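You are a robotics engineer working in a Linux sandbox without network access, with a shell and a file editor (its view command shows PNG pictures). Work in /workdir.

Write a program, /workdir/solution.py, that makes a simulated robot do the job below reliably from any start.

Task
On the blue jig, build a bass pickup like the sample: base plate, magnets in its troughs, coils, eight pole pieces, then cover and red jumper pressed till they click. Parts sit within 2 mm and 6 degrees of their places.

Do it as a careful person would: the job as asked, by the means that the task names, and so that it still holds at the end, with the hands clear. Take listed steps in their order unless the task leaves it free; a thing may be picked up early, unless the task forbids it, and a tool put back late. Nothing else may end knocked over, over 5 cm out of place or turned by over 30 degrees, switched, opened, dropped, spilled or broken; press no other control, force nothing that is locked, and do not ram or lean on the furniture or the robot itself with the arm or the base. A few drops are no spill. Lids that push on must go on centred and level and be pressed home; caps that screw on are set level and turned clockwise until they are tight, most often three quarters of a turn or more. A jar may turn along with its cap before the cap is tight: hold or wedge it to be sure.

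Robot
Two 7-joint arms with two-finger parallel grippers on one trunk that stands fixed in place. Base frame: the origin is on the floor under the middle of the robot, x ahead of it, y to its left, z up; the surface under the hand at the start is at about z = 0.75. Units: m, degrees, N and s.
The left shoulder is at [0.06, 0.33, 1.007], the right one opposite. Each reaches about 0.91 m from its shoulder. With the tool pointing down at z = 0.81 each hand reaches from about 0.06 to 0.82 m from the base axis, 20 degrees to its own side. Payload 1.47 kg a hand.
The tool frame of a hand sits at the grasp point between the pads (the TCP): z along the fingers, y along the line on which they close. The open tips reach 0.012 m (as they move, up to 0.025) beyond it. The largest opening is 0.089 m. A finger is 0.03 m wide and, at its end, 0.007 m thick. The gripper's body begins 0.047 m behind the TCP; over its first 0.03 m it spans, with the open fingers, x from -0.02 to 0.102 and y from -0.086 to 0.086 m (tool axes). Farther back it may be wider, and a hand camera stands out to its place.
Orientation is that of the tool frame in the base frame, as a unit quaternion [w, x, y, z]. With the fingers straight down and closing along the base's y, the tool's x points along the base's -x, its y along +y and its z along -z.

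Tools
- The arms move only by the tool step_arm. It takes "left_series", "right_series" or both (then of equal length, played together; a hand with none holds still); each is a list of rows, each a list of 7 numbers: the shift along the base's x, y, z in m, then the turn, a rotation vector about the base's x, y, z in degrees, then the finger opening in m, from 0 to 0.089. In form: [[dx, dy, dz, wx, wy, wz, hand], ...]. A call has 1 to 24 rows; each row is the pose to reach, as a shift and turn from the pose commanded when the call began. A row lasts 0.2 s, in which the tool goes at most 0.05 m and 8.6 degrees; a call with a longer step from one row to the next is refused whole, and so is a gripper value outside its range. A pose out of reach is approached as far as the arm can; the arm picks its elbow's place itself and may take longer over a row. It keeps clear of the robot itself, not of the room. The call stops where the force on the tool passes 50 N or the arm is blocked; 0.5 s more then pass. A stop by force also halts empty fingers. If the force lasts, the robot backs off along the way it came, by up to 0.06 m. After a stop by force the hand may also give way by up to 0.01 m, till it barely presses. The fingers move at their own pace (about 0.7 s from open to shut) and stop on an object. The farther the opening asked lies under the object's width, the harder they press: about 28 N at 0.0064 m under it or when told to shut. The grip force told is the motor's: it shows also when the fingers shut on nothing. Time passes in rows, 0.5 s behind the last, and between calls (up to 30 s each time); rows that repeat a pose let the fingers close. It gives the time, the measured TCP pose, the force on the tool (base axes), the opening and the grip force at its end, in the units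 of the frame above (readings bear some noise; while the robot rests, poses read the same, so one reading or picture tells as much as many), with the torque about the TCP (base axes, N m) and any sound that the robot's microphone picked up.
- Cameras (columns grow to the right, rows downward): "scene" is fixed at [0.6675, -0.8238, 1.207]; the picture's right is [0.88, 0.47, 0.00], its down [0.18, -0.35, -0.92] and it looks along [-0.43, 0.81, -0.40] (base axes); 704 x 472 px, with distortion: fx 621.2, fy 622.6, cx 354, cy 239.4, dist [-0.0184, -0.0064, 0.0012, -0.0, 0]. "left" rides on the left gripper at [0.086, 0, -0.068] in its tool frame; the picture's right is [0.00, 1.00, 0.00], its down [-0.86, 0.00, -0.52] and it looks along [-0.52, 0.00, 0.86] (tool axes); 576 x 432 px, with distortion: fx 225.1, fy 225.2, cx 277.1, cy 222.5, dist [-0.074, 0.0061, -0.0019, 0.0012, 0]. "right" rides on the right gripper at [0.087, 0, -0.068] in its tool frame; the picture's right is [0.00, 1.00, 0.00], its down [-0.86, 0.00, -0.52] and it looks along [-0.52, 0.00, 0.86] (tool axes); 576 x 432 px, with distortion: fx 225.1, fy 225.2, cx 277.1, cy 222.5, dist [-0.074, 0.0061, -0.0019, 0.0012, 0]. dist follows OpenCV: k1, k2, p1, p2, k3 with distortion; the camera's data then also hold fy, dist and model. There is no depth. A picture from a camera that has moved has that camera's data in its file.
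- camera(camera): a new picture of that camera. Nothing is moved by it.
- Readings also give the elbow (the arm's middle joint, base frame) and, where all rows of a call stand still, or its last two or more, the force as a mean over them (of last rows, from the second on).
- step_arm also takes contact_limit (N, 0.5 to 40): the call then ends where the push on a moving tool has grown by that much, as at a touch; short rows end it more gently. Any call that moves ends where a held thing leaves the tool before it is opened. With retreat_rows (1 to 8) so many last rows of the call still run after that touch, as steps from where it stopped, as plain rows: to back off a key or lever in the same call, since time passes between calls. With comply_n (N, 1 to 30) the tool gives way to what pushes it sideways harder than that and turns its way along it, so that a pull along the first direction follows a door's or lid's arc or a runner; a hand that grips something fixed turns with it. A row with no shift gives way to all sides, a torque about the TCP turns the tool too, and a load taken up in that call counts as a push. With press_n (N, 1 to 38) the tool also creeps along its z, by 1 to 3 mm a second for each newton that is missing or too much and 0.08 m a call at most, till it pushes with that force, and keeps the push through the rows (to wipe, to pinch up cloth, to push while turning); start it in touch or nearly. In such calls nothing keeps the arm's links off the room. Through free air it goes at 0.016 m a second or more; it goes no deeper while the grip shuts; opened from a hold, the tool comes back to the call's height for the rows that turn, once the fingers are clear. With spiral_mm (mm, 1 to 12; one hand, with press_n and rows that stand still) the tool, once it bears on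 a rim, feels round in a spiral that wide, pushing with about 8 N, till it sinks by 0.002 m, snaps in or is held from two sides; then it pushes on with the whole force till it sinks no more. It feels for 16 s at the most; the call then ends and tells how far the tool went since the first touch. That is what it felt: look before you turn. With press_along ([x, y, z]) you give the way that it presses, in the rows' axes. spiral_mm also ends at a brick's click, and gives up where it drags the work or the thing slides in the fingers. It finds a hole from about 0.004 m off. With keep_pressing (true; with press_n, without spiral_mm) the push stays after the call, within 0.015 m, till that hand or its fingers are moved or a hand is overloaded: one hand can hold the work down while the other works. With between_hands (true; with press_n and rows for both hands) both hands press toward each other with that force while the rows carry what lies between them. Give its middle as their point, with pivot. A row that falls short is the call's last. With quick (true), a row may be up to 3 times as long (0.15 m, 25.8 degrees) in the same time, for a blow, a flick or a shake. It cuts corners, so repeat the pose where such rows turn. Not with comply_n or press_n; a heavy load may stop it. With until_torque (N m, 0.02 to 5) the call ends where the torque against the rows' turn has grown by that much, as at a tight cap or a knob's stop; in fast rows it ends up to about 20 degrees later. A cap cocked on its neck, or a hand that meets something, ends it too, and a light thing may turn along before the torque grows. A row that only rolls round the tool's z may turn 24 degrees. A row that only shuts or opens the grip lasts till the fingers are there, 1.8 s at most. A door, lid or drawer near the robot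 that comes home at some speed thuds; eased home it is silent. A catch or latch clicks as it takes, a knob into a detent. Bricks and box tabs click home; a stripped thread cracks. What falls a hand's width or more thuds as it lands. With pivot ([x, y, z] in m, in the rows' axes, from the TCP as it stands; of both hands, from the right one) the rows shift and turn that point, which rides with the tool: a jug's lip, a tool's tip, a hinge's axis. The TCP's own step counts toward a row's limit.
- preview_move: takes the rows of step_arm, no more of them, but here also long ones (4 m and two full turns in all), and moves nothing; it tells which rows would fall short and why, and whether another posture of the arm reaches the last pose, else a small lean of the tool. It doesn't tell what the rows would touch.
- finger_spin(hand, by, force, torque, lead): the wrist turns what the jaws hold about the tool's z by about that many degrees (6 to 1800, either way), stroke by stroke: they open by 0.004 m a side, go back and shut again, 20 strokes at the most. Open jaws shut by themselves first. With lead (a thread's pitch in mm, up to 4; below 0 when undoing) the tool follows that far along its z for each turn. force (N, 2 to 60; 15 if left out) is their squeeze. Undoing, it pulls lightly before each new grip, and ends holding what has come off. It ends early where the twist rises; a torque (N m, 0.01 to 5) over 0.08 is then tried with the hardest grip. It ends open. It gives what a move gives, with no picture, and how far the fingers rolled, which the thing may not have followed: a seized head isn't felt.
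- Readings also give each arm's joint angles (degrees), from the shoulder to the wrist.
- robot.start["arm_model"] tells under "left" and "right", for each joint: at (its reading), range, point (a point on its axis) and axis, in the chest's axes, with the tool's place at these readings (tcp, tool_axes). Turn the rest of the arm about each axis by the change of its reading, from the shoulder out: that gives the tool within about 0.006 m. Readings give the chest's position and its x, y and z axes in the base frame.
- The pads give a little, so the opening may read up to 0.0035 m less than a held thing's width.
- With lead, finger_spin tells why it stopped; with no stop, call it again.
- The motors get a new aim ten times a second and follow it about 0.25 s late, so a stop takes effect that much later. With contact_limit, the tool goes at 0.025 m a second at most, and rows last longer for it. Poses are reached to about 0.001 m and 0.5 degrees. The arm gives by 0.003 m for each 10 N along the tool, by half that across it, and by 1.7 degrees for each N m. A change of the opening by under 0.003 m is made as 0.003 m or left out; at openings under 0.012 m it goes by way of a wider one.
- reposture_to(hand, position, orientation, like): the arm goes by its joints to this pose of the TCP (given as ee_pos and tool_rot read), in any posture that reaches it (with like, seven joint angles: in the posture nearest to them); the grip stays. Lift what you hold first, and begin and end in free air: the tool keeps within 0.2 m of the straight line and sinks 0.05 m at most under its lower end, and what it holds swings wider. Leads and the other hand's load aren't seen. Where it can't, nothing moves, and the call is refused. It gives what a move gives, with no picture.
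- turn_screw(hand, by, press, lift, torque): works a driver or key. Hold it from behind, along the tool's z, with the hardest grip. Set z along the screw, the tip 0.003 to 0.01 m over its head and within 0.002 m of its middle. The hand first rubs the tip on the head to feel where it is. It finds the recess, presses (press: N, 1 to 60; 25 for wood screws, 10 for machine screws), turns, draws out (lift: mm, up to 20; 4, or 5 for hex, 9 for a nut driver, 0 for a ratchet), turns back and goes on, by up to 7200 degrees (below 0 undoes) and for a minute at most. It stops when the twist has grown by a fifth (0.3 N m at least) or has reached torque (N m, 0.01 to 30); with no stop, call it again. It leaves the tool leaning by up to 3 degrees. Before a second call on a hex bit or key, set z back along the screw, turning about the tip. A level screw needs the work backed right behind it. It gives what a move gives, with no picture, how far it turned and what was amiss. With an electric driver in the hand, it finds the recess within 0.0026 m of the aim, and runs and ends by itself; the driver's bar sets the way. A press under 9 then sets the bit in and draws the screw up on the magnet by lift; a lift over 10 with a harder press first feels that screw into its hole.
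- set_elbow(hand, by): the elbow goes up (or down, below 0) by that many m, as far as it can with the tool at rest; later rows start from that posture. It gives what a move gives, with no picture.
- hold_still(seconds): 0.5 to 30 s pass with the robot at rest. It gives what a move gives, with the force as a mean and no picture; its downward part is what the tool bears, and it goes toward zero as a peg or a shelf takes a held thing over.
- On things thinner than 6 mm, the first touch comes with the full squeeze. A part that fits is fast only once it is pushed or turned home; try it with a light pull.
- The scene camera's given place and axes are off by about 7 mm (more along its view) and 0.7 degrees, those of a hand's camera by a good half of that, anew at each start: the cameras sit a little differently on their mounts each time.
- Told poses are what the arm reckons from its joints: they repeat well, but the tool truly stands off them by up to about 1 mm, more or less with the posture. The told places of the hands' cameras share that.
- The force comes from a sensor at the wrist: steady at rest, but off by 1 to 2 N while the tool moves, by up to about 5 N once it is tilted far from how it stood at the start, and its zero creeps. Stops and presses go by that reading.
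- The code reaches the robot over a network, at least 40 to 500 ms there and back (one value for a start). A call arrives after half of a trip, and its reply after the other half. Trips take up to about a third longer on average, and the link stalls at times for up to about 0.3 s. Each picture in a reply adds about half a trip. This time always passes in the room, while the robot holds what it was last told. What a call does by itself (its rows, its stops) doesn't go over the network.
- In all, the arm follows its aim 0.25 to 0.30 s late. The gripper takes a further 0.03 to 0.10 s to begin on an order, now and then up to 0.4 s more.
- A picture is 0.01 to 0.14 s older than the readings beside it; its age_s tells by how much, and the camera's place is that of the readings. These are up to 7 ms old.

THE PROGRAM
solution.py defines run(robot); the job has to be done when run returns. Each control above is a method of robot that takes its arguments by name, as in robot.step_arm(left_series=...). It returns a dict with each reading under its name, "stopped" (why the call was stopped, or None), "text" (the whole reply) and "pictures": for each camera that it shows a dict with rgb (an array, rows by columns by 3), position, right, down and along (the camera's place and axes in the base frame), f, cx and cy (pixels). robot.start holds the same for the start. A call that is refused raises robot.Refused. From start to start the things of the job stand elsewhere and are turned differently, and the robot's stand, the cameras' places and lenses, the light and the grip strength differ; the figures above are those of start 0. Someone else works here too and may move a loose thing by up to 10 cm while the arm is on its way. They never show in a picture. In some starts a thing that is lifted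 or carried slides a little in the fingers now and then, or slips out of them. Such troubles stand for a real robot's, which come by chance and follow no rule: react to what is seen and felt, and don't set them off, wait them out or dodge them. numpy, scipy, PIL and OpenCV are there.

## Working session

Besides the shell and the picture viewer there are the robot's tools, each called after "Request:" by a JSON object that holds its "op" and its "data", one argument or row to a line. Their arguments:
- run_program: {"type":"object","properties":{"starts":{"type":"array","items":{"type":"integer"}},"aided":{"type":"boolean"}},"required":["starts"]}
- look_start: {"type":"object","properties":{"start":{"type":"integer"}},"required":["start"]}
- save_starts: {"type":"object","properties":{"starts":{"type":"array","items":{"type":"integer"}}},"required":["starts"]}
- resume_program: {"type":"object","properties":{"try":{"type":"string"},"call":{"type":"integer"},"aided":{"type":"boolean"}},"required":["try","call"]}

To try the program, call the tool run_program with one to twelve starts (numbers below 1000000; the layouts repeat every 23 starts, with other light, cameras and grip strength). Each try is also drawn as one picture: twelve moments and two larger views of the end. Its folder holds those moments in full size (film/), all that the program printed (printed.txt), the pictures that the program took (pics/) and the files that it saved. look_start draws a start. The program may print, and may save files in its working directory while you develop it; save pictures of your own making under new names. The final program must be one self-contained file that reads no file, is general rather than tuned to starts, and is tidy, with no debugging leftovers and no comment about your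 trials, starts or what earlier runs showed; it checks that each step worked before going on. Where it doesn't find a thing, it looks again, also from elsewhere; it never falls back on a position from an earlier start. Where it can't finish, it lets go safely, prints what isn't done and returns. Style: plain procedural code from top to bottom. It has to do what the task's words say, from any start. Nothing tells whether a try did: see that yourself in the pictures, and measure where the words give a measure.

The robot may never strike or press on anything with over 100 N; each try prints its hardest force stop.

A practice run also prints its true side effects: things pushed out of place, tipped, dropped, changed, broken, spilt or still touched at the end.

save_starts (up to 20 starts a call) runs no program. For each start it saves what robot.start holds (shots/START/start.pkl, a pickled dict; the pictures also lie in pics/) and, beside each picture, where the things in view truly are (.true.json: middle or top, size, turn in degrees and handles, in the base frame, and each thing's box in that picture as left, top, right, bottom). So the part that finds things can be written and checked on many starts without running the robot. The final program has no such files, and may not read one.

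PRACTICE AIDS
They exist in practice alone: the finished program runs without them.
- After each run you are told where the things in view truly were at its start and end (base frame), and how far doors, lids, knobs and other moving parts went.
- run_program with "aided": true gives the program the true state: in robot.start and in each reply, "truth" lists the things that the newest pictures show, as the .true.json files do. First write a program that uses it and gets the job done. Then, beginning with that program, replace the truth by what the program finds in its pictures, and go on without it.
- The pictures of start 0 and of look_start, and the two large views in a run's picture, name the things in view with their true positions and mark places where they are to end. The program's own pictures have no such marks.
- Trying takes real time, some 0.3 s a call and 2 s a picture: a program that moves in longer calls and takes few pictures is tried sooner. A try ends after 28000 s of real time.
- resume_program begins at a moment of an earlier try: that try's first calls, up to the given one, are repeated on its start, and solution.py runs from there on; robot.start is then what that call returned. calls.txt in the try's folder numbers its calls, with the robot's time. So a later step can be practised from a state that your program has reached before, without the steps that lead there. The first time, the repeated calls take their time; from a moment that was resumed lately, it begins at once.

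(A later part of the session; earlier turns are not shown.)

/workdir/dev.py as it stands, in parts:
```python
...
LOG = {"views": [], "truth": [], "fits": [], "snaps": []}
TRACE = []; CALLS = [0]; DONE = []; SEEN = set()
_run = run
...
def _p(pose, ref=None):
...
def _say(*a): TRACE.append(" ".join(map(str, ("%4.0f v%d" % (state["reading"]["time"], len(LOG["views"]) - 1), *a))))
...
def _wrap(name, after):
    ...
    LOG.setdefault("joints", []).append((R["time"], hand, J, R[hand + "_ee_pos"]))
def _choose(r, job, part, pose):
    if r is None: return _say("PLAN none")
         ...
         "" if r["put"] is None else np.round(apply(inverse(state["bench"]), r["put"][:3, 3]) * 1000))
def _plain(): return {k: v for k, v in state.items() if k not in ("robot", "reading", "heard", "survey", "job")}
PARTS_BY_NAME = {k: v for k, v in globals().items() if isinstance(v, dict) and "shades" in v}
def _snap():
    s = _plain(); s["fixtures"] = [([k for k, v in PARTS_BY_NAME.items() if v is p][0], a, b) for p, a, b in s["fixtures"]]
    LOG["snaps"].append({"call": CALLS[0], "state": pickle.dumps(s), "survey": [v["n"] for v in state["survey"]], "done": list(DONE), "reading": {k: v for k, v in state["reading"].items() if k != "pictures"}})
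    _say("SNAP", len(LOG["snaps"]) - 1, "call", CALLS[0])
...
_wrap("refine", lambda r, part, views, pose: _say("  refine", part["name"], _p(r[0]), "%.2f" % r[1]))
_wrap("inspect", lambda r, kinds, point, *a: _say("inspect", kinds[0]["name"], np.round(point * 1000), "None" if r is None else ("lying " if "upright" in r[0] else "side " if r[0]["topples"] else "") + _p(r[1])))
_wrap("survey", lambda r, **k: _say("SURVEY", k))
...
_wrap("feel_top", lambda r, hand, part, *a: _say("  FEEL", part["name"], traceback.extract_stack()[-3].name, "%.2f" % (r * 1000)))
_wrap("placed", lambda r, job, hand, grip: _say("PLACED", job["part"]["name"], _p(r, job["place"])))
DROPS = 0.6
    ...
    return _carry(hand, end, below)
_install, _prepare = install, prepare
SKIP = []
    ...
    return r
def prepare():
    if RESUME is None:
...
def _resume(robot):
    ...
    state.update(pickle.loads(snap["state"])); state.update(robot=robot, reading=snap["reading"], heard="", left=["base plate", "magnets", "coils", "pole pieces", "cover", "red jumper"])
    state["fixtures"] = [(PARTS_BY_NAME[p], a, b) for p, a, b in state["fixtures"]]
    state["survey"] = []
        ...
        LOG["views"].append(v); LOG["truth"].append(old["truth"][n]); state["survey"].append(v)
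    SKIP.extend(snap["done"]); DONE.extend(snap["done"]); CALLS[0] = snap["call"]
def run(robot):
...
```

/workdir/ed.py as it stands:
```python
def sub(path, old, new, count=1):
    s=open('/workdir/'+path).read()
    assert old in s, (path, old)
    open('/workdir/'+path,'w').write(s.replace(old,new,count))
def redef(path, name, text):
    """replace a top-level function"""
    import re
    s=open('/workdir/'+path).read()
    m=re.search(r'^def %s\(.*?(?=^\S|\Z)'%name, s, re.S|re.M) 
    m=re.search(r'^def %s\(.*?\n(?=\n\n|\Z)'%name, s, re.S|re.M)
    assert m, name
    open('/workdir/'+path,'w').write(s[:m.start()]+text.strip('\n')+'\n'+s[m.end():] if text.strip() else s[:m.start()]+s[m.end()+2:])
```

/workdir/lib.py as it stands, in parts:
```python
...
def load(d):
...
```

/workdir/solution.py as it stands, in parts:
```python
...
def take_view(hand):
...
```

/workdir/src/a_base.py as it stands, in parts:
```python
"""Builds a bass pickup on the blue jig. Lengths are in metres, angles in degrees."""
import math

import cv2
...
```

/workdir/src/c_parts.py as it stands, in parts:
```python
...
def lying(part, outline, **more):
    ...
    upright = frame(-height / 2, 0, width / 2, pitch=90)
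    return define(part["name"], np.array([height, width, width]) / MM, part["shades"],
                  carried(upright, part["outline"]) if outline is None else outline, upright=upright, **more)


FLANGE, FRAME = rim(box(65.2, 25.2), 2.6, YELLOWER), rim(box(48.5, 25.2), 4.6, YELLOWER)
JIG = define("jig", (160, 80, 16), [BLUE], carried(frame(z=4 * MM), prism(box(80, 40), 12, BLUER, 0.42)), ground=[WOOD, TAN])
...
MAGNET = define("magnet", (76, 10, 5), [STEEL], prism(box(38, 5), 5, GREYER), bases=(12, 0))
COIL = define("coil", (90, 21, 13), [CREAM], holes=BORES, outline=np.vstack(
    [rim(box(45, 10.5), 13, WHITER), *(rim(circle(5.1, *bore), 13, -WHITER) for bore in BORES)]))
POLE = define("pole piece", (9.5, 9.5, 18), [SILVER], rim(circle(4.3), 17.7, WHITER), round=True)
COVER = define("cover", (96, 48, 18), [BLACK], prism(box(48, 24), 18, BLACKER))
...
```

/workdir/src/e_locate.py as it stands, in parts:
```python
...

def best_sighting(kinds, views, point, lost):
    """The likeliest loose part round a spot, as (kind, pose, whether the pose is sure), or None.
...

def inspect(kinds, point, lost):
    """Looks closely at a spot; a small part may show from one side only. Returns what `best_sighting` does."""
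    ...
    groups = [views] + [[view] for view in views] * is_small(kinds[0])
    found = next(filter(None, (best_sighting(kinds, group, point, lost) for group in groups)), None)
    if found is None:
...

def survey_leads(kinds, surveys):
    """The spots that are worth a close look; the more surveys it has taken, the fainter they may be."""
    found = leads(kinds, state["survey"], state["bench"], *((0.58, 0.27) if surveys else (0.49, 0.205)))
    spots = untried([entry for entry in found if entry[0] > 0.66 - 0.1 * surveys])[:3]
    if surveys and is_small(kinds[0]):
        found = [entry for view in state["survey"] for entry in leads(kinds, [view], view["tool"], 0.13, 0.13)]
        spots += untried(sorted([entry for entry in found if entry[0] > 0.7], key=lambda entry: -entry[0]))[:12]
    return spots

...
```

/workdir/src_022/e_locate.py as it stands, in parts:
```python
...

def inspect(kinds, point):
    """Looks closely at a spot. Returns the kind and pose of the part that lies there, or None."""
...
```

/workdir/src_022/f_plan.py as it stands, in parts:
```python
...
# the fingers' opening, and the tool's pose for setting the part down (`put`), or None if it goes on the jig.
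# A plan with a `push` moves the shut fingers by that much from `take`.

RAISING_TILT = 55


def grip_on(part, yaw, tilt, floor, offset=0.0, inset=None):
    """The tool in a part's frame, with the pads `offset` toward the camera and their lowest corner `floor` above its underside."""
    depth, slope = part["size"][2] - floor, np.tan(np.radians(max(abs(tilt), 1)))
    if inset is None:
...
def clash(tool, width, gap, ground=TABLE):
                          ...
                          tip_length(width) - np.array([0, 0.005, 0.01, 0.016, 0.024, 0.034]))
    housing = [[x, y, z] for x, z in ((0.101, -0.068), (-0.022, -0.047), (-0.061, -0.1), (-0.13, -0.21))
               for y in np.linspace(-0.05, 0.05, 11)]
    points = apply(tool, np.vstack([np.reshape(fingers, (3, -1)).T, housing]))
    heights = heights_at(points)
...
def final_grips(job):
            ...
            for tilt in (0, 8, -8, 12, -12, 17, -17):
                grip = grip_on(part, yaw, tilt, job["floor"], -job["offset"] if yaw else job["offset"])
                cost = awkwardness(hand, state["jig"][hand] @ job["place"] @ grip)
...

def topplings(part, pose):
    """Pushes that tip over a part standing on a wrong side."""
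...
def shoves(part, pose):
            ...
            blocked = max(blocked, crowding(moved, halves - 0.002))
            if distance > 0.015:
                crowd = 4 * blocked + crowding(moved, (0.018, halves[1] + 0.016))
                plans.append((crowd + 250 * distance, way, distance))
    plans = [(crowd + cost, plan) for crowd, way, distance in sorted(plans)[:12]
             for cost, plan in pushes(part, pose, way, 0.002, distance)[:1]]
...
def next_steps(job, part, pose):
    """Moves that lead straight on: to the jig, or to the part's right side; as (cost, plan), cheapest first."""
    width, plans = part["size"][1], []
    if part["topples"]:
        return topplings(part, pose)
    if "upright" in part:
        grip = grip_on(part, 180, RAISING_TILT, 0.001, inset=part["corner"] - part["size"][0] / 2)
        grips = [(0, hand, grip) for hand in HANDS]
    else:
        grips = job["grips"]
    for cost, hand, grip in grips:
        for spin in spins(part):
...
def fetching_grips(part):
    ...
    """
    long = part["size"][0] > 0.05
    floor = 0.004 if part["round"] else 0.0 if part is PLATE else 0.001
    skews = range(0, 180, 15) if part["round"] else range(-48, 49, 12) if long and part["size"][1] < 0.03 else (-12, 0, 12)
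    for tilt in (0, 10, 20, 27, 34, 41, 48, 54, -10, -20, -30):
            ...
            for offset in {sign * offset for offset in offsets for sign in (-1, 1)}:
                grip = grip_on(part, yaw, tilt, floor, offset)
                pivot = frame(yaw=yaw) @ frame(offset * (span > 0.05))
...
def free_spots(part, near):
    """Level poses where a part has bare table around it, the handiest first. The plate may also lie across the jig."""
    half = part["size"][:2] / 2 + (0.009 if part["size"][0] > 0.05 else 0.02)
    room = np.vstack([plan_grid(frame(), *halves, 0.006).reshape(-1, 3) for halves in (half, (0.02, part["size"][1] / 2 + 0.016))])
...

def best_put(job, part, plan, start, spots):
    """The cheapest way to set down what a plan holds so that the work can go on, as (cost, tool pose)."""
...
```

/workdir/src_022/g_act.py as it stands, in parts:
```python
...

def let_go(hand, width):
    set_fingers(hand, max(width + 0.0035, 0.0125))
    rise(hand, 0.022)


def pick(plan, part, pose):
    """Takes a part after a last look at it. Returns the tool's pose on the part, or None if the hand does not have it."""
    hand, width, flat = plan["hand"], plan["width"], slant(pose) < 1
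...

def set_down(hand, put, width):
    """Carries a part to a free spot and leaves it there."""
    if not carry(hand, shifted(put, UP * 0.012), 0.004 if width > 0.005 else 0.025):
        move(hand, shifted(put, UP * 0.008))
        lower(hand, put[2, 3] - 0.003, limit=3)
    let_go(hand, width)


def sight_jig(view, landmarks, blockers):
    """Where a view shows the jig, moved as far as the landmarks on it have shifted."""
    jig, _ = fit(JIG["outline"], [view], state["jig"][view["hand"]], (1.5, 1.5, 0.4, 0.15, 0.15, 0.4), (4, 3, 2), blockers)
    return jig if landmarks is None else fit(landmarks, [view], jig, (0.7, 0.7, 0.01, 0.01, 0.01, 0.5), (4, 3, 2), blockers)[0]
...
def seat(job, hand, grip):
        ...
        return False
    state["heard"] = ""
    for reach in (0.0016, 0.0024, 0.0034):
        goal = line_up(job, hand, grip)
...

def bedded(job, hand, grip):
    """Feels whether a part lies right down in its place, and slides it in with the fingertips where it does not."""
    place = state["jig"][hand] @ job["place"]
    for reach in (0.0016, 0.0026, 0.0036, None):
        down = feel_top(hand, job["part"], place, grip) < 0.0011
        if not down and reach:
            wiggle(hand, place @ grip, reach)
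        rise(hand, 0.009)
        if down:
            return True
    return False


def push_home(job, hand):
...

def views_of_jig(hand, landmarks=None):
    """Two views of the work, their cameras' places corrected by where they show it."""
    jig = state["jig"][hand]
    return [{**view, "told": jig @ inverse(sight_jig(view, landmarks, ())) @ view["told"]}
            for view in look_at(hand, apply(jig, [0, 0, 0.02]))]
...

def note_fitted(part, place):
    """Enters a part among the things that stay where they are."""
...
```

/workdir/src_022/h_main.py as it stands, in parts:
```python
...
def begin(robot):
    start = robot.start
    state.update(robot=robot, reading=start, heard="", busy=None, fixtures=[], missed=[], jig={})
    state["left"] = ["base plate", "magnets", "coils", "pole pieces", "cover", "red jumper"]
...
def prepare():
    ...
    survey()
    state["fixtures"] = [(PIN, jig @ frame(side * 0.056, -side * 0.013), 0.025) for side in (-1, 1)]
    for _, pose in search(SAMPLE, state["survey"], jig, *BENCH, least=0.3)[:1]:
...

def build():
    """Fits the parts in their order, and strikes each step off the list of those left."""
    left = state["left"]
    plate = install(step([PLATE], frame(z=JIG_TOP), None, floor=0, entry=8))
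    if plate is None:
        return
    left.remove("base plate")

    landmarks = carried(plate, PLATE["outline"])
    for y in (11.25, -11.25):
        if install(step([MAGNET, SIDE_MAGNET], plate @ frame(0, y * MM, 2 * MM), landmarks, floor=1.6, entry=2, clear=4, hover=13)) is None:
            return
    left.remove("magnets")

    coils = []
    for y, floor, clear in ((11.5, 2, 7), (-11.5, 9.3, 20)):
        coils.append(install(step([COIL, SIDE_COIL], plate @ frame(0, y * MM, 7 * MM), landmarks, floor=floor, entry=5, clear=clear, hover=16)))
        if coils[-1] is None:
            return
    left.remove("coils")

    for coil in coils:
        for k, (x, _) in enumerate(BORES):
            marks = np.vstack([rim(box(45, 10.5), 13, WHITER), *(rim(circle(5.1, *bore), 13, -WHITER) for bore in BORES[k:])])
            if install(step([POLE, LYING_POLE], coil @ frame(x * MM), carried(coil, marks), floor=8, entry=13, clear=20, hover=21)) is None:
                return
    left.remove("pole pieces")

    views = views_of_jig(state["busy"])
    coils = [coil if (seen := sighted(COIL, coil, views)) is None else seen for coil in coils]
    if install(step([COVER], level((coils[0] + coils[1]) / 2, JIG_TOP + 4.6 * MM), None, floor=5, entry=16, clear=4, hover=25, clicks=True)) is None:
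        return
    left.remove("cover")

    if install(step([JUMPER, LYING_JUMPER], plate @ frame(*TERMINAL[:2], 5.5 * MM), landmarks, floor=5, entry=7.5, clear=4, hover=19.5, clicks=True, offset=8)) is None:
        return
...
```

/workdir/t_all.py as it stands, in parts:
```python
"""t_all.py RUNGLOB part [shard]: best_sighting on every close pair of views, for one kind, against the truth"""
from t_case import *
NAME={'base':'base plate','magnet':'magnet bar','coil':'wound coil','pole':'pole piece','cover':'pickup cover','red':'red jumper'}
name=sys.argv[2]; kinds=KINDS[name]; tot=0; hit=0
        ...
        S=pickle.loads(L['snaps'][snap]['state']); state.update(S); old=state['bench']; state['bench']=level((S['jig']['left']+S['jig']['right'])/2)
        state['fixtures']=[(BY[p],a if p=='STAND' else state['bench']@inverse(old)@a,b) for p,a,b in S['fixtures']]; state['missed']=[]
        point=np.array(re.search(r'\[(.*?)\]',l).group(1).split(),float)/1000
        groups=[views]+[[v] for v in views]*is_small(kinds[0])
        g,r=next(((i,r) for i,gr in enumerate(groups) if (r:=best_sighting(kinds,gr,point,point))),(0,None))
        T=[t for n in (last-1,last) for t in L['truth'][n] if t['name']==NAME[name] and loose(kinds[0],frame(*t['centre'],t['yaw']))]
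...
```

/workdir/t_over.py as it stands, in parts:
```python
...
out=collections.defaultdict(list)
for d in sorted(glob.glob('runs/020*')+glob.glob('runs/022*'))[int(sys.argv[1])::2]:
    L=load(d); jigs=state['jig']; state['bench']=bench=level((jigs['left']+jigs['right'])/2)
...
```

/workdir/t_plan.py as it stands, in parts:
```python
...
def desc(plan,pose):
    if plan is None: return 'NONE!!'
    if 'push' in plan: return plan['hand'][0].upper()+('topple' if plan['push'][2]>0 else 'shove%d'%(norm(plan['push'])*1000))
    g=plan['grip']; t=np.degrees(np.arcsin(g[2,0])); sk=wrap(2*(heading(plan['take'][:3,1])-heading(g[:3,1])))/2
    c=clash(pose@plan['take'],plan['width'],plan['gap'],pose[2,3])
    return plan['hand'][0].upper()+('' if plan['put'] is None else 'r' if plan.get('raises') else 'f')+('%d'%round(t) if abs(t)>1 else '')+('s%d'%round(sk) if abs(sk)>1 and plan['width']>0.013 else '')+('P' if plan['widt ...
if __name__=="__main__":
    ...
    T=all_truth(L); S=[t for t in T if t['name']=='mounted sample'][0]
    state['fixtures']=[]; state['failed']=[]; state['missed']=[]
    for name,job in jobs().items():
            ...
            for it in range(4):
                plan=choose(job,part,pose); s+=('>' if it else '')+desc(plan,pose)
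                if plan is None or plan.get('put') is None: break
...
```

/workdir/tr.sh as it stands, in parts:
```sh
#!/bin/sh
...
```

```bash
cd /workdir
python3 - <<'EOF'
from ed import *
sub('src/a_base.py','import math\n','import itertools\nimport math\n')
sub('src/c_parts.py','''    return define(part["name"], np.array([height, width, width]) / MM, part["shades"],
                  carried(upright, part["outline"]) if outline is None else outline, upright=upright, **more)''',
'''    outline = carried(upright, part["outline"]) if outline is None else outline
    return define(part["name"], np.array([height, width, width]) / MM, part["shades"], outline,
                  upright=upright, ground=part["ground"] + [BLACK], **more)''')
redef('src/e_locate.py','best_sighting','''
def best_sighting(kinds, views, point):
    """The likeliest loose part round a spot, as (kind, pose, whether the pose is sure), or None.

    An unsure one counts only near a place where a part got lost. A large one on the jig is in the way and comes first.
    """
    reach, ranked = 0.05 + kinds[0]["size"][0], []
    bases = (0, 6, 12, 17, 22, 28, 36) if off_jig(point) < 0.05 else (0, 6, 12)
    for score, part, pose in leads(kinds, views, frame(*point), reach, reach, bases if len(views) > 1 else None)[:4]:
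        pose, share = refine(part, views, pose)
        rating = credibility(part, views, pose, score, share)
        near = any(norm(pose[:2, 3] - lost[:2]) < 0.13 for lost in state["lost"])
        if rating == 2 or (rating and near):
            merit = score + (0.7 if part is LYING_POLE else share) - 6 * norm(pose[:2, 3] - point[:2])
            ranked.append(((near and off_jig(pose[:3, 3]) < 0 and not is_small(part), rating, merit), part, pose, rating == 2))
    return max(ranked, key=lambda entry: entry[0])[1:] if ranked else None
''')
sub('src/e_locate.py','def inspect(kinds, point, lost):','def inspect(kinds, point):')
sub('src/e_locate.py','best_sighting(kinds, group, point, lost)','best_sighting(kinds, group, point)')
redef('src/e_locate.py','untried','''
def untried(found, least, count):
    """The spots of the best few leads that have had no close look yet."""
    spots = (pose[:3, 3] for score, _, pose in sorted(found, key=lambda entry: -entry[0]) if score > least)
    return itertools.islice((spot for spot in spots if all(norm(spot[:2] - point[:2]) > 0.012 for point in state["tried"])), count)
''')
redef('src/e_locate.py','survey_leads','''
def survey_leads(kinds, surveys):
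    """The spots that are worth a close look; the more surveys it has taken, the fainter they may be."""
    area = (0.58, 0.27) if surveys else (0.49, 0.205)
    yield from untried(leads(kinds, state["survey"], state["bench"], *area), 0.66 - 0.1 * surveys, 3)
    if surveys and is_small(kinds[0]):
        yield from untried([entry for view in state["survey"] for entry in leads(kinds, [view], view["tool"], 0.13, 0.13)], 0.7, 12)
''')
redef('src/e_locate.py','locate','''
def spots_to_try(kinds, hint):
    """Where to look for a part: where it was last seen, then round about, then by new looks over the whole bench."""
    for point in itertools.chain([] if hint is None else [hint], survey_leads(kinds, 0), state["lost"][-1:]):
        yield point
        views = look_down_at([point + [x, y, 0] for x, y in ((-0.05, -0.07), (0.06, -0.07), (0.06, 0.07), (-0.05, 0.07))], 0.14)
        yield from untried(leads(kinds, views, frame(*point), 0.2, 0.2), 0.4, 1)
    for surveys in (1, 2):
        survey(wide=surveys > 1)
        yield from survey_leads(kinds, surveys)


def locate(kinds, hint):
    """Finds a loose part, as `best_sighting` gives it. One that the hand has missed time and again comes last."""
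    for _ in range(1 + bool(state["missed"])):
        found = next(filter(None, (inspect(kinds, point) for point in spots_to_try(kinds, hint))), None)
        if found is not None:
            return found
        hint, state["missed"] = state["missed"][-1][:3, 3] if state["missed"] else None, []
    return None
''')

sub('src/f_plan.py','''# A plan with a `push` moves the shut fingers by that much from `take`.

RAISING_TILT = 55


def grip_on(part, yaw, tilt, floor, offset=0.0, inset=None):
    """The tool in a part's frame, with the pads `offset` toward the camera and their lowest corner `floor` above its underside."""
''','''# A plan with a `drag` draws the part along by that much, with the shut fingers on its top.

def grip_on(part, yaw, tilt, floor, inset=None, offset=0.0):
    """The tool in a part's frame. The pads' lowest corner is `floor` above its underside and `inset` off the middle
    of the grip, which lies `offset` toward the camera."""
''')
sub('src/f_plan.py','''    housing = [[x, y, z] for x, z in ((0.101, -0.068), (-0.022, -0.047), (-0.061, -0.1), (-0.13, -0.21))
               for y in np.linspace(-0.05, 0.05, 11)]
''','''    housing = [[x, y, z] for x, half, z in ((0.101, 0.05, -0.068), (0.02, 0.075, -0.047), (-0.022, 0.075, -0.047),
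                                            (-0.061, 0.05, -0.1), (-0.13, 0.05, -0.21)) for y in np.linspace(-half, half, 11)]
''')
sub('src/f_plan.py','''job["floor"], -job["offset"] if yaw else job["offset"])''','''job["floor"], offset=-job["offset"] if yaw else job["offset"])''')
sub('src/f_plan.py','grip = grip_on(part, yaw, tilt, floor, offset)','grip = grip_on(part, yaw, tilt, floor, offset=offset)')
sub('src/f_plan.py','''    long = part["size"][0] > 0.05
''','')
sub('src/f_plan.py','''if long and part["size"][1] < 0.03 else''','''if not is_small(part) and part["size"][1] < 0.03 else''')
sub('src/f_plan.py','''(0.009 if part["size"][0] > 0.05 else 0.02)''','''(0.02 if is_small(part) else 0.009)''')
redef('src/f_plan.py','pushes','')
redef('src/f_plan.py','topplings','')
redef('src/f_plan.py','shoves','''
def ways_out(part, pose):
    """Shifts that bring a part to bare table, as (cost, shift), cheapest first. One that can roll goes lengthwise."""
    halves, ways = part["size"][:2] / 2, []
    for way in range(0, 360, 180 if "upright" in part else 30):
        direction, blocked = (level(pose) @ frame(yaw=way))[:3, 0], 0
        repeats = sum(direction @ unit(earlier) > 0.8 for earlier in state["drags"])
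        for distance in np.arange(0.01, 0.085, 0.01):
            blocked = max(blocked, crowding(shifted(level(pose, pose[2, 3]), direction * distance), halves - 0.002))
            crowd = crowding(shifted(level(pose), direction * distance), halves + [0.004, 0.014])
            ways += [(2 * blocked + crowd / 2 + 250 * distance + 40 * repeats, direction * distance)] * (distance > 0.015)
    return sorted(ways, key=lambda entry: entry[0])


def drags(part, pose):
    """Plans that draw a part out of a tight or a leaning place, as (cost, plan), cheapest first."""
    top, ways, plans = apply(pose, [0, 0, part["size"][2]]), ways_out(part, pose)[:30], []
    for hand, yaw, tilt in itertools.product(HANDS, range(0, 360, 30), (0, 20, 34, 48)):
        tool = hand_frame(top, heading(pose[:3, 0]) + yaw, tilt) @ frame(0.015 * (tilt > 0), 0, -tip_length(0))
        plan = {"hand": hand, "take": inverse(pose) @ tool, "width": 0.0, "gap": 0.0}
        strain = awkwardness(hand, tool)
        for cost, shift in ways if strain is not None else ():
            if awkwardness(hand, shifted(tool, shift - UP * (pose[2, 3] - TABLE))) is not None:
                blocked = hindrance(plan, pose) + clash(shifted(tool, shift), 0.0, 0.0, pose[2, 3])
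                plans.append((cost + strain + blocked + tilt / 2 + 5 * (yaw % 180 > 0), {**plan, "drag": shift}))
                break
    return [] if part["round"] else sorted(plans, key=lambda entry: entry[0])
''')
sub('src/f_plan.py','''    """Moves that lead straight on: to the jig, or to the part's right side; as (cost, plan), cheapest first."""
    width, plans = part["size"][1], []
    if part["topples"]:
        return topplings(part, pose)
    if "upright" in part:
        grip = grip_on(part, 180, RAISING_TILT, 0.001, inset=part["corner"] - part["size"][0] / 2)
        grips = [(0, hand, grip) for hand in HANDS]
    else:
        grips = job["grips"]
''','''    """Picks that lead straight on, to the jig or to the part's right side; as (cost, plan), cheapest first."""
    width, plans = part["size"][1], []
    grips = [(0, hand, grip_on(part, 180, *part["righting"][0])) for hand in HANDS] if part["righting"] else job["grips"]
''')
redef('src/f_plan.py','best_put','''
def tipping_put(part, plan, spot):
    """The tool's pose for letting a part go over a spot so that it tips onto its next side."""
    _, tilt, roll = part["righting"]
    put = hand_frame([0, 0, 0], heading(spot[:3, 0]), tilt) @ frame(roll=roll)
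    held = put @ inverse(plan["grip"])
    middle = body(part, held)[0][:3, 3]
    bottom = min(middle[2] - np.abs(held[2, :3]) @ part["size"] / 2, lowest(put, plan["width"]))
    return shifted(put, spot[:3, 3] - [*middle[:2], bottom])


def best_put(job, part, plan, start, spots):
    """The cheapest way to set down what a plan holds so that the work can go on, as (cost, tool pose)."""
    hand, options = plan["hand"], []
    for rank, spot in enumerate(spots):
        put = tipping_put(part, plan, spot) if "tips" in plan else spot @ plan["grip"]
        strain = awkwardness(hand, put)
        if strain is None or clash(put, plan["width"], plan["gap"], spot[2, 3]) > 2:
            continue
        following = next_steps(job, job["part"] if "tips" in plan else part, spot)
        if following:
            options.append((strain + following[0][0] + rank / 40 + norm(turn_between(start, put)) / 20, put))
        if len(options) > (6 if is_small(job["part"]) and (part["round"] or "tips" in plan) else 40):
            break
    return min(options, key=lambda entry: entry[0]) if options else None
''')
redef('src/f_plan.py','choose','''
def choose(job, part, pose, sure):
    """The best plan for a loose part, or None."""
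    if (not sure or misses_at(pose) > 1) and (plans := drags(part, pose)):
        return plans[0][1]
    onward = next_steps(job, part, pose)
    if part["righting"]:
        choices, picks = [], [(cost, {**plan, "tips": True}) for cost, plan in onward[:2]]
    elif onward and onward[0][0] < 35:
        return onward[0][1]
    else:
        choices, picks = onward[:1], []
    spots, tried = free_spots(job["part"], pose[:3, 3]), []
    for cost, plan in sorted(picks + [(cost + 30, plan) for cost, plan in fetches(part, pose)], key=lambda entry: entry[0]):
        if len(tried) > 8 or any(total < cost for total, _ in choices):
            break
        if "tips" in plan or not any(hand == plan["hand"] and np.allclose(grip[:3, :3], plan["grip"][:3, :3]) for hand, grip in tried):
            tried += [(plan["hand"], plan["grip"])] * ("tips" not in plan)
            found = best_put(job, part, plan, pose @ plan["take"], spots)
            if found is not None:
                choices.append((cost + found[0] / 2, {**plan, "put": found[1]}))
    if not choices or hindrance(min(choices, key=lambda entry: entry[0])[1], pose) > 40:
        choices += [(cost + 70, plan) for cost, plan in drags(part, pose)[:1]]
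    return min(choices, key=lambda entry: entry[0])[1] if choices else None
''')

redef('src/g_act.py','let_go','''
def let_go(hand, width):
    """Opens the fingers a little and draws them up along their pads."""
    set_fingers(hand, max(width + 0.0035, 0.0125))
    pose = state["aim"][hand]
    move(hand, drawn_in(hand, shifted(pose, 0.022 * unit(UP - pose[2, 1] * pose[:3, 1]))), step=0.01)
''')
redef('src/g_act.py','push','''
def drag(plan, pose):
    """Feels for a part's top with the shut fingers and draws it along under a light push."""
    hand, touching = plan["hand"], pose @ plan["take"]
    if not travel(hand, drawn_in(hand, shifted(touching, UP * 0.024)), 0.0):
        move(hand, shifted(touching, UP * 0.02))
        depths = np.arange(0.0015, 0.02 + min(0.008, apply(touching, [0, 0, tip_length(0)])[2] - TABLE - 0.002), 0.0015)
        if play(hand, [shifted(state["aim"][hand], -UP * depth) for depth in depths], contact_limit=3):
            start = state["aim"][hand]
            path = rows_between(hand, start, shifted(start, plan["drag"]), 0.004)
            play(hand, [start] * 2 + path, press_n=3, press_along=[0, 0, -1], comply_n=8)
        rise(hand, 0.025)
''')
redef('src/g_act.py','set_down','''
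def set_down(hand, put, width):
    """Carries a part to a free spot and leaves it there. Returns whether it stayed in the hand on the way."""
    if not carry(hand, shifted(put, UP * 0.012), 0.004 if width > 0.005 else 0.025):
        move(hand, shifted(put, UP * 0.008))
    held = holding(hand, width)
    if held:
        lower(hand, put[2, 3] - 0.003, limit=3)
    let_go(hand, width)
    return held
''')
sub('src/g_act.py','''    state["heard"] = ""
    for reach in (0.0016, 0.0024''','''    state["heard"] = ""
    for reach in (0.0016, 0.0024''')
redef('src/g_act.py','bedded','''
def bedded(job, hand, grip):
    """Feels whether a part lies right down in its place, and slides it in with the fingertips where it does not."""
    place = state["jig"][hand] @ job["place"]
    for reach in (0.0016, 0.0026, 0.0036, None):
        excess = feel_top(hand, job["part"], place, grip)
        if excess > 0.0011 and reach:
            wiggle(hand, place @ grip, reach)
        rise(hand, 0.009)
        if excess <= 0.0011:
            return excess > -0.0018
    return False
''')
sub('src/g_act.py','''def views_of_jig(hand, landmarks=None):''','''def views_of_jig(hand):''')
sub('src/g_act.py','''sight_jig(view, landmarks, ())''','''sight_jig(view, None, ())''')
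redef('src/g_act.py','sighted','''
def sighted(job, views):
    """A part's pose on the jig if the views show it lying level in its place, else None."""
    part, place = job["part"], job["place"]
    expected, turn = state["jig"][views[0]["hand"]] @ place, 0.01 if part["round"] else 2
    if part is POLE:
        return place if mean_at(views, apply(expected, (circle(1) + 14 * UP) * MM), lambda view: colours(view)[..., 2]) > 50 else None
    if part is MAGNET:
        spine = apply(expected, np.linspace([-34, 0, 5], [34, 0, 5], 18) * MM)
        return place if mean_at(views, spine, lambda view: share_of(view, STEEL, BLACK)) > 0.6 else None
    pose, share = fit(part["outline"], views, expected, (2, 2, 2, turn / 2, turn, turn), (5, 3, 2, 2))
    miss = inverse(expected) @ pose
    roll, pitch, yaw = np.abs(turn_between(np.eye(4), miss))
    lift = miss[2, 3] + np.radians([pitch, roll]) @ part["size"][:2] / 2
    return place @ level(miss, 0) if share > 0.4 and norm(miss[:2, 3]) < 0.003 and yaw < 3 and -0.003 < lift < 0.0036 else None
''')
redef('src/g_act.py','placed','''
def secure(job, hand, grip):
    """Checks a part that the hand hovers over, and presses it down or home where need be.

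    Returns its pose on the jig, or None if it is not in its place.
    """
    if job["part"] is POLE:
        return sighted(job, [take_view(hand)])
    place = sighted(job, views_of_jig(hand)) if job["clicks"] or bedded(job, hand, grip) else None
    if place is not None and job["clicks"] and not latched():
        push_home(job, hand)
        return sighted(job, views_of_jig(hand)) if latched() else None
    return place
''')
redef('src/g_act.py','note_fitted','''
def note(job, place):
    """Records where on the jig a part lies, or with None that its place is empty."""
    state["fixtures"] = [entry for entry in state["fixtures"] if entry[1] is not job["pose"]]
    job["fitted"], job["pose"] = place, None if place is None else state["bench"] @ place
    if place is not None:
        state["fixtures"].append((job["part"], job["pose"], place[2, 3] + job["part"]["size"][2]))
''')
redef('src/g_act.py','install','''
def carry_out(job, part, pose, plan):
    """Takes a loose part one move further. Returns where it was last, and whether all went as planned."""
    hand, width = plan["hand"], plan["width"]
    grip = None if "drag" in plan else pick(plan, part, pose)
    if grip is None:
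        state["failed"].append((hand, pose @ plan["take"]))
        state["missed"].append(pose)
        if "drag" in plan:
            drag(plan, pose)
            state["drags"].append(plan["drag"])
        else:
            let_go(hand, plan["gap"] - 0.0035)
        return pose[:3, 3] + plan.get("drag", 0), False
    if plan["put"] is not None:
        planned = set_down(hand, plan["put"], width)
    elif planned := seat(job, hand, grip):
        let_go(hand, width)
        note(job, secure(job, hand, grip))
        return (state["bench"] @ job["place"])[:3, 3], job["fitted"] is not None
    elif holding(hand, width):
        aside = best_put(job, part, plan, state["aim"][hand], free_spots(part, pose[:3, 3]))
        set_down(hand, pose @ plan["take"] if aside is None else aside[1], width)
    return level(measured(hand) @ inverse(grip))[:3, 3], planned


def check_for_fallen(jobs):
    """Looks whether a part has ended in one of the empty places by itself, and makes sure of it."""
    views = views_of_jig(state["busy"])
    for job in jobs:
        if job["fitted"] is None and sighted(job, views) is not None:
            _, hand, grip = min(final_grips(job), key=lambda entry: entry[0])
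            hover = shifted(state["jig"][hand] @ job["place"] @ grip, UP * (job["part"]["size"][2] + 0.012))
            if not travel(hand, drawn_in(hand, hover), 0.0125):
                note(job, secure(job, hand, grip))


def fit_one(job, jobs):
    """Finds a part, moves it until a hand can take it well, and puts it in its place. Returns whether that worked."""
    job["grips"], hint = final_grips(job), None
    state.update(heard="", failed=[], missed=[], drags=[])
    for _ in range(14 if job["grips"] else 0):
        found = locate(job["kinds"], hint)
        plan = found and choose(job, *found)
        if not plan:
            break
        hint, planned = carry_out(job, *found[:2], plan)
        if not planned:
            state["lost"].append(hint)
            if off_jig(hint) < 0.08:
                check_for_fallen(jobs)
        if job["fitted"] is not None:
            return True
    return False


def fit_all(name, jobs):
    """Fits the parts of one step and looks them over once more. Returns whether all of them are in place."""
    state["lost"] = []
    for _ in range(3):
        for job in jobs:
            if any(other["fitted"] is not None for other in jobs):
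                job.update(job["beside"])
            if job["fitted"] is None and not fit_one(job, jobs):
                return False
        views = views_of_jig(state["busy"]) if len(jobs) > 1 else None
        for job in jobs if views else ():
            note(job, sighted(job, views))
        if all(job["fitted"] is not None for job in jobs):
            state["left"].remove(name)
            return True
        state["lost"].append(state["bench"][:3, 3])
    return False
''')

sub('src/h_main.py','fixtures=[], missed=[], jig={})','fixtures=[], jig={})')
sub('src/h_main.py','''    state["fixtures"] = [(PIN,''','''    state["fixtures"] = [(JIG, jig, JIG_TOP)] + [(PIN,''')
redef('src/h_main.py','step','''
def step(kinds, place, landmarks, floor, entry, clear=0.0, hover=None, clicks=False, offset=0.0, beside=None):
    """One part to be fitted. Heights in mm: the fingertips hold it `floor` above its underside and stay `clear` above the jig;
    it begins to engage `entry` above its place. `beside` has the heights that hold once its neighbour is in."""
    heights = {"floor": floor, "entry": entry, "clear": clear, "hover": hover or entry + 4, "offset": offset}
    return {"part": kinds[0], "kinds": kinds, "place": place, "landmarks": landmarks, "clicks": clicks, "fitted": None, "pose": None,
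            "beside": {key: value * MM for key, value in (beside or {}).items()}, **{key: value * MM for key, value in heights.items()}}
''')
redef('src/h_main.py','build','''
def build():
    """Fits the parts in their order. Each place follows from where the parts under it are seen."""
    base = step([PLATE], frame(z=JIG_TOP), None, floor=0, entry=8)
    if not fit_all("base plate", [base]):
        return
    plate, landmarks = base["fitted"], carried(base["fitted"], PLATE["outline"])
    state["fixtures"] += [(PIN, base["pose"] @ frame(x, y), JIG_TOP + 0.012) for x, y in COIL_PINS + [TERMINAL[:2]]]

    magnets = [step([MAGNET, SIDE_MAGNET, SHADED_MAGNET], plate @ frame(0, y * MM, 2 * MM), landmarks,
                    floor=1.6, entry=2, clear=4, hover=13) for y in (11.25, -11.25)]
    if not fit_all("magnets", magnets):
        return

    coils = [step([COIL, SIDE_COIL], plate @ frame(0, y * MM, 7 * MM), landmarks,
                  floor=2, entry=5, clear=7, hover=16, beside={"floor": 9.3, "clear": 20}) for y in (11.5, -11.5)]
    if not fit_all("coils", coils):
        return

    poles = []
    for coil, k in itertools.product(coils, range(len(BORES))):
        marks = carried(coil["fitted"], coil_outline(BORES[k:]))
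        poles.append(step([POLE, LYING_POLE], coil["fitted"] @ frame(BORES[k][0] * MM), marks, floor=8, entry=13, clear=20, hover=21))
    if not fit_all("pole pieces", poles):
        return

    views = views_of_jig(state["busy"])
    middle = np.mean([coil["fitted"] if (seen := sighted(coil, views)) is None else seen for coil in coils], 0)
    cover = step([COVER], level(middle, JIG_TOP + 4.6 * MM), None, floor=5, entry=16, clear=4, hover=25, clicks=True)
    if not fit_all("cover", [cover]):
        return

    fit_all("red jumper", [step([JUMPER, LYING_JUMPER], plate @ frame(*TERMINAL[:2], 5.5 * MM), landmarks,
                                floor=5, entry=7.5, clear=4, hover=19.5, clicks=True, offset=8)])
''')
sub('src/c_parts.py','''COIL = define("coil", (90, 21, 13), [CREAM], holes=BORES, outline=np.vstack(
    [rim(box(45, 10.5), 13, WHITER), *(rim(circle(5.1, *bore), 13, -WHITER) for bore in BORES)]))
''','''COIL = define("coil", (90, 21, 13), [CREAM], coil_outline(BORES), holes=BORES)
''')
sub('src/c_parts.py','''FLANGE, FRAME =''','''def coil_outline(bores):
    return np.vstack([rim(box(45, 10.5), 13, WHITER), *(rim(circle(5.1, *bore), 13, -WHITER) for bore in bores)])


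FLANGE, FRAME =''')
EOF
./build.sh && python3 -m pyflakes solution.py 2>&1 | head
```

```text
python3.13: No module named pyflakes
```

```bash
cd /workdir && python3 - <<'EOF'
from ed import *
redef('src/e_locate.py','locate','''
def locate(kinds, hint):
    """Finds a loose part, as `best_sighting` gives it. Places where the hand has missed time and again come last."""
    found = next(filter(None, (inspect(kinds, point) for point in spots_to_try(kinds, hint))), None)
    if found is None and state["missed"]:
        hint, state["missed"] = state["missed"][-1][:3, 3], []
        return inspect(kinds, hint)
    return found
''')
redef('src/g_act.py','check_for_fallen','''
def check_for_fallen(jobs):
    """Looks whether a part has ended in one of the empty places by itself, and makes sure of it."""
    views = views_of_jig(state["busy"])
    for job in jobs:
        if job["fitted"] is None and sighted(job, views) is not None:
            for _, hand, grip in sorted(final_grips(job), key=lambda entry: entry[0])[:1]:
                hover = shifted(state["jig"][hand] @ job["place"] @ grip, UP * (job["part"]["size"][2] + 0.012))
                if not travel(hand, drawn_in(hand, hover), 0.0125):
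                    note(job, secure(job, hand, grip))
''')
redef('dev.py','_choose','''
def _choose(r, job, part, pose, sure):
    if r is None: return _say("PLAN none")
    if "drag" in r: return _say("PLAN", r["hand"], "drag", "tilt %.0f" % np.degrees(np.arcsin((pose @ r["take"])[2, 0])), np.round(r["drag"] * 1000), "clash", clash(pose @ r["take"], 0, 0, pose[2, 3]))
    _say("PLAN", r["hand"], "direct" if r["put"] is None else "tip" if r.get("tips") else "fetch", "tilt %.0f" % np.degrees(np.arcsin(r["grip"][2, 0])),
         "skew %.0f" % (wrap(2 * (heading(r["take"][:3, 1]) - heading(r["grip"][:3, 1]))) / 2), "pin" * bool(r["width"] < 0.005), "clash", clash(pose @ r["take"], r["width"], r["gap"], pose[2, 3]),
         "" if r["put"] is None else np.round(apply(inverse(state["bench"]), r["put"][:3, 3]) * 1000))
''') if False else None
s=open('dev.py').read()
a=s.index('def _choose'); b=s.index('def _plain')
s=s[:a]+'''def _choose(r, job, part, pose, sure):
    if r is None: return _say("PLAN none")
    if "drag" in r: return _say("PLAN", r["hand"], "drag", "tilt %.0f" % np.degrees(np.arcsin((pose @ r["take"])[2, 0])), np.round(r["drag"] * 1000), "clash", clash(pose @ r["take"], 0, 0, pose[2, 3]))
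    _say("PLAN", r["hand"], "direct" if r["put"] is None else "tip" if r.get("tips") else "fetch", "tilt %.0f" % np.degrees(np.arcsin(r["grip"][2, 0])),
         "skew %.0f" % (wrap(2 * (heading(r["take"][:3, 1]) - heading(r["grip"][:3, 1]))) / 2), "pin" * bool(r["width"] < 0.005), "clash", clash(pose @ r["take"], r["width"], r["gap"], pose[2, 3]),
         "" if r["put"] is None else np.round(apply(inverse(state["bench"]), r["put"][:3, 3]) * 1000))
def _name(part): return [k for k, v in PARTS_BY_NAME.items() if v is part][0]
'''+s[b:]
s=s.replace('''("lying " if "upright" in r[0] else "side " if r[0]["topples"] else "") + _p(r[1])))''','''_name(r[0]) + " " + _p(r[1]) + " vague" * (not r[2])))''')
s=s.replace('''_wrap("placed", lambda r, job, hand, grip: _say("PLACED", job["part"]["name"], _p(r, job["place"])))''','''_wrap("secure", lambda r, job, hand, grip: _say("PLACED", job["part"]["name"], _p(r, job["place"])))
_wrap("sighted", lambda r, job, views: _say("  sighted", job["part"]["name"], traceback.extract_stack()[-3].name, np.round(job["place"][:2, 3] * 1000), r is not None))
_wrap("drag", lambda r, plan, pose: _say("DRAGGED to", np.round(measured(plan["hand"])[:3, 3] * 1000)))''')
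a=s.index('_install, _prepare'); b=s.index('def prepare')
s=s[:a]+'''_fit_one, _fit_all, _prepare = fit_one, fit_all, prepare
SKIP = []; STAGES = []
def fit_one(job, jobs):
    state["job"] = job; _DROPPED[0] = 0
    r = _fit_one(job, jobs)
    del state["job"]
    if r: _snap()
    return r
def fit_all(name, jobs):
    STAGES.append(jobs)
    if SKIP:
        for job, place in zip(jobs, SKIP.pop(0)): note(job, place)
        if SKIP: state["left"].remove(name); return True
    return _fit_all(name, jobs)
'''+s[b:]
s=s.replace('"done": list(DONE)','"done": [[job["fitted"] for job in jobs] for jobs in STAGES]')
s=s.replace('''    state["fixtures"] = [(PARTS_BY_NAME[p], a, b) for p, a, b in state["fixtures"]]''','''    state["fixtures"] = [(PARTS_BY_NAME[p], a, b) for p, a, b in state["fixtures"]][:4]''')
s=s.replace('SKIP.extend(snap["done"]); DONE.extend(snap["done"]);','SKIP.extend(snap["done"]);').replace('; DONE = []','')
open('dev.py','w').write(s)

s=open('t_all.py').read()
s=s.replace("state['missed']=[]\n","state['missed']=[]\n").replace("groups=[views]","state['lost']=[point]; groups=[views]").replace("best_sighting(kinds,gr,point,point)","best_sighting(kinds,gr,point)")
open('t_all.py','w').write(s)
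s=open('t_plan.py').read()
s=s.replace("""    if 'push' in plan: return plan['hand'][0].upper()+('topple' if plan['push'][2]>0 else 'shove%d'%(norm(plan['push'])*1000))""","""    if 'drag' in plan: return plan['hand'][0].upper()+'drag%d'%(norm(plan['drag'])*1000)""")
s=s.replace("'raises'","'tips'").replace("choose(job,part,pose)","choose(job,part,pose,True)").replace("state['missed']=[]","state['missed']=[]; state['drags']=[]").replace("state['fixtures']=[]","state['fixtures']=[(JIG,state['bench'],JIG_TOP)]")
open('t_plan.py','w').write(s)
EOF
./build.sh dev; (python3 t_plan.py 0 1 2 3 4 5 6 7 8 9 10 11 > /tmp/o1 2>&1 &  python3 t_plan.py 12 13 14 15 16 17 18 19 20 21 22 > /tmp/o2 2>&1; wait); cat /tmp/o1 /tmp/o2 | cut -c1-200
```

```text
0 L | L Lc6 | L L | L R L R L L L L | L | Lr55>L 3s
1 Lf41c6>L | L L | Lf41c4>L L | Rf10>R8 R L L L R L L | L | Lr55>L 4s
2 L | L L | L Lf20>L | L L L L L L L L | Lc21 | Lf>Lr55>L 3s
Traceback (most recent call last):
  File "/workdir/t_plan.py", line 35, in <module>
    plan=choose(job,part,pose,True); s+=('>' if it else '')+desc(plan,pose)
  File "/workdir/src/f_plan.py", line 217, in choose
    choices += [(cost + 70, plan) for cost, plan in drags(part, pose)[:1]]
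                                                    ~~~~~^^^^^^^^^^^^
  File "/workdir/src/f_plan.py", line 89, in drags
    top, ways, plans = apply(pose, [0, 0, part["size"][2]]), ways_out(part, pose)[:30], []
                                                             ~~~~~~~~^^^^^^^^^^^^
  File "/workdir/src/f_plan.py", line 83, in ways_out
    ways += [(2 * blocked + crowd / 2 + 250 * distance + 40 * repeats, direction * distance)] * (distance > 0.015)
            ~~~~~~~~~~~~~~~~~~~~~~~~~~~~~~~~~~~~~~~~~~~~~~~~~~~~~~~~~~~~~~~~~~~~~~~~~~~~~~~~~~^~~~~~~~~~~~~~~~~~~~
TypeError: can't multiply sequence by non-int of type 'numpy.bool'
12 L | L8 L | Lf54>L Lf48s24>L | L8 L8 L-8c14 L8 L8 L8 L8 L8 | L | Lf34>Lr55>R8 3s
13 Lf41>R | Lf10>R Lf>R | Lf>R Lf10>R8 | Rf34>R8 R8 R8 R8 R8 R8 R8c23 R8 | R | Lf>Lr55>R 6s
14 Lf27>L | Lc6 Lc6 | Lf54s-36>L L | L L L L L L L L | L | Lfc4>Lr55>L 4s
Traceback (most recent call last):
  File "/workdir/t_plan.py", line 35, in <module>
    plan=choose(job,part,pose,True); s+=('>' if it else '')+desc(plan,pose)
  File "/workdir/src/f_plan.py", line 217, in choose
    choices += [(cost + 70, plan) for cost, plan in drags(part, pose)[:1]]
                                                    ~~~~~^^^^^^^^^^^^
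  File "/workdir/src/f_plan.py", line 89, in drags
    top, ways, plans = apply(pose, [0, 0, part["size"][2]]), ways_out(part, pose)[:30], []
                                                             ~~~~~~~~^^^^^^^^^^^^
  File "/workdir/src/f_plan.py", line 83, in ways_out
    ways += [(2 * blocked + crowd / 2 + 250 * distance + 40 * repeats, direction * distance)] * (distance > 0.015)
            ~~~~~~~~~~~~~~~~~~~~~~~~~~~~~~~~~~~~~~~~~~~~~~~~~~~~~~~~~~~~~~~~~~~~~~~~~~~~~~~~~~^~~~~~~~~~~~~~~~~~~~
TypeError: can't multiply sequence by non-int of type 'numpy.bool'
```

```bash
cd /workdir && python3 - <<'EOF'
from ed import *
sub('src/f_plan.py','''            crowd = crowding(shifted(level(pose), direction * distance), halves + [0.004, 0.014])
            ways += [(2 * blocked + crowd / 2 + 250 * distance + 40 * repeats, direction * distance)] * (distance > 0.015)
''','''            if distance > 0.015:
                crowd = crowding(shifted(level(pose), direction * distance), halves + [0.004, 0.014])
                ways.append((2 * blocked + crowd / 2 + 250 * distance + 40 * repeats, direction * distance))
''')
EOF
(python3 t_plan.py 3 4 5 6 7 8 9 10 11 > /tmp/o1 2>&1 &  python3 t_plan.py 15 16 17 18 19 20 21 22 > /tmp/o2 2>&1; wait); cat /tmp/o1 /tmp/o2 | cut -c1-200
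```

```text
3 Ldrag20 | Lf>R Lf>R | R Lf20c12>R | R8 R Rc6 R R R R R | R | Rr55>R 4s
4 Lf20P>L8 | L L | Lf54>L Lf20c4>L | L L L L L L Lfc12>L L | L | Rr55c21>L 5s
5 L8c13 | L Lc4 | Lf48s48>L Ldrag80 | Lr55>L L Lc30 L L L L L | L | Lf>Lr55>L 6s
6 Lf10>L-12 | L-17 L-17 | Lf>L17 L17 | L12 Rf>L12 L12 Rf>L12 Rf>L12 L12 Rf>L12 L12 | R12 | Lf>Lr55>R8 6s
7 Lf27P>L | L L | Lf27>L L | R L L L L L L L | L | Lr55>L 3s
8 Lf27>R | R8 R8 | Lf27>R Lf>R | R R R R R R R R | R | Rr55>R 4s
9 L | L Lc18 | Lc12 L | L L8 Lc13 L L L Lf>L Rf>L | R8 | Lr55>L 4s
10 Lf10P>L | L L | Lc13 Lf48s-36>L | L L L L L R L L | L | Lr55>L 4s
11 L | L L | L L | L L Rf>L L L L L Rf>L | R8 | Lr55>L 4s
15 Lf27P>L | L L | Ldrag19 L | L R L Lc24 L L L Lc15 | L | Rr55c21>R 3s
16 L | L L | Lf41>L Lf48c29>L | R L Rr55c5>L L L L R L | L | Lf>Lr55>L 4s
17 Lf34P>R | Lf>R Lf>R | Lf-10>R Lf48s-36>R | R R R Rc6 R R R Rc6 | R | Lr55>R 6s
18 Lf>R8 | R R | Lf>R R | Rf20>R8 R R Rc6 R R Rc24 R | R | Rf>Rr55>R 7s
19 L | L L | Lf41>L L | L L L L L R R L | L | Lr55c9>L 3s
20 Lf>R | R R | Lf>R Lf>R | Rfc7>R R R R R R R R | R | Lf10>Lr55>R 7s
21 Lf20>R | Rc18 R | Lf10>R Lf>R8 | Lf27>R8 R8 Rf20>R8 R8 R-8 R8 R8 R8 | R | Lr55>R 12s
22 Lf41P>L | L L | Lf48s-12>L L8 | L L R L R L R8 Lc11 | L | Lr55c7>L 4s
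```

```bash
cd /workdir && ./tr.sh 020_start3 0 400 "PLAN" | head -5; ./tr.sh 022_start26 0 400 "PLAN" | head -3; cat > t_seen.py <<'EOF'
"""sighted() on every pair of views over the jig in old logs, against truth"""
from t_case import *
res={}
for d in sorted(glob.glob('runs/020*')+glob.glob('runs/022*')):
    L=load(d); snaps=L['snaps']; done=snaps[-1]['done']
    if not done: continue
    S=pickle.loads(snaps[-1]['state']); state.update(S); state['bench']=level((S['jig']['left']+S['jig']['right'])/2)
    plate=done[0]
    J=[(MAGNET,'magnet bar',plate@frame(0,y*MM,2*MM)) for y in (11.25,-11.25)]+[(COIL,'wound coil',plate@frame(0,y*MM,7*MM)) for y in (11.5,-11.5)]
    if len(done)>4: J+=[(POLE,'pole piece',c@frame(x*MM)) for c in done[3:5] for x,_ in BORES]
    pairs=[f[1] for f in L['fits'] if f[0]=='sighted' and len(f[1])==2]
    for ns in sorted(set(map(tuple,pairs))):
        vs=[L['views'][n] for n in ns]; jig=state['jig'][vs[0]['hand']]
        vs=[{**v,'told':jig@inverse(sight_jig(v,None,()))@v['told']} for v in vs]
        T=[t for n in ns for t in L['truth'][n]]
        there=lambda name,place,tol: any(t['name']==name and norm(np.subtract(t['centre'],(jig@place)[:3,3])[:2])<tol and t['centre'][2]>0.766 for t in T)
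        if there('pickup cover',plate,0.01): continue
        ncoil=sum(there('wound coil',p,0.004) for q,n,p in J if q is COIL)
        if not there('base plate',plate,0.005): continue
        for part,name,place in J:
            if (part is MAGNET and ncoil) or (part is POLE and ncoil<2): continue
            r=sighted({'part':part,'place':place},vs) is not None; t=there(name,place,0.004)
            res.setdefault((name,t,r),[]).append(d[5:]+':%d'%ns[1])
for k,v in sorted(res.items()): print(k,len(v),v[:6] if k[1]!=k[2] else '')
EOF
python3 t_seen.py
```

```text
 133 v29 PLAN left fetch tilt 34 skew 0  clash 29.0 [-302. -129.   28.]
 159 v32 PLAN left direct tilt 4 skew 0  clash 0.0 
 190 v35 PLAN right direct tilt 0 skew 0  clash 0.0 
 232 v41 PLAN left fetch tilt 0 skew 0  clash 0.0 [ -16. -112.   26.]
 261 v44 PLAN right direct tilt 0 skew 0  clash 0.0 
 138 v29 PLAN left shove tilt 20 [43. -7.  0.] clash 0.0
 157 v31 PLAN left shove tilt 34 [43. -8.  0.] clash 0.0
 175 v33 PLAN left shove tilt 48 [43. -8.  0.] clash 0.0
('magnet bar', False, False) 69 
('magnet bar', True, True) 67 
('pole piece', False, False) 120 
('pole piece', True, True) 112 
('wound coil', False, False) 159 
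('wound coil', True, True) 81 
```

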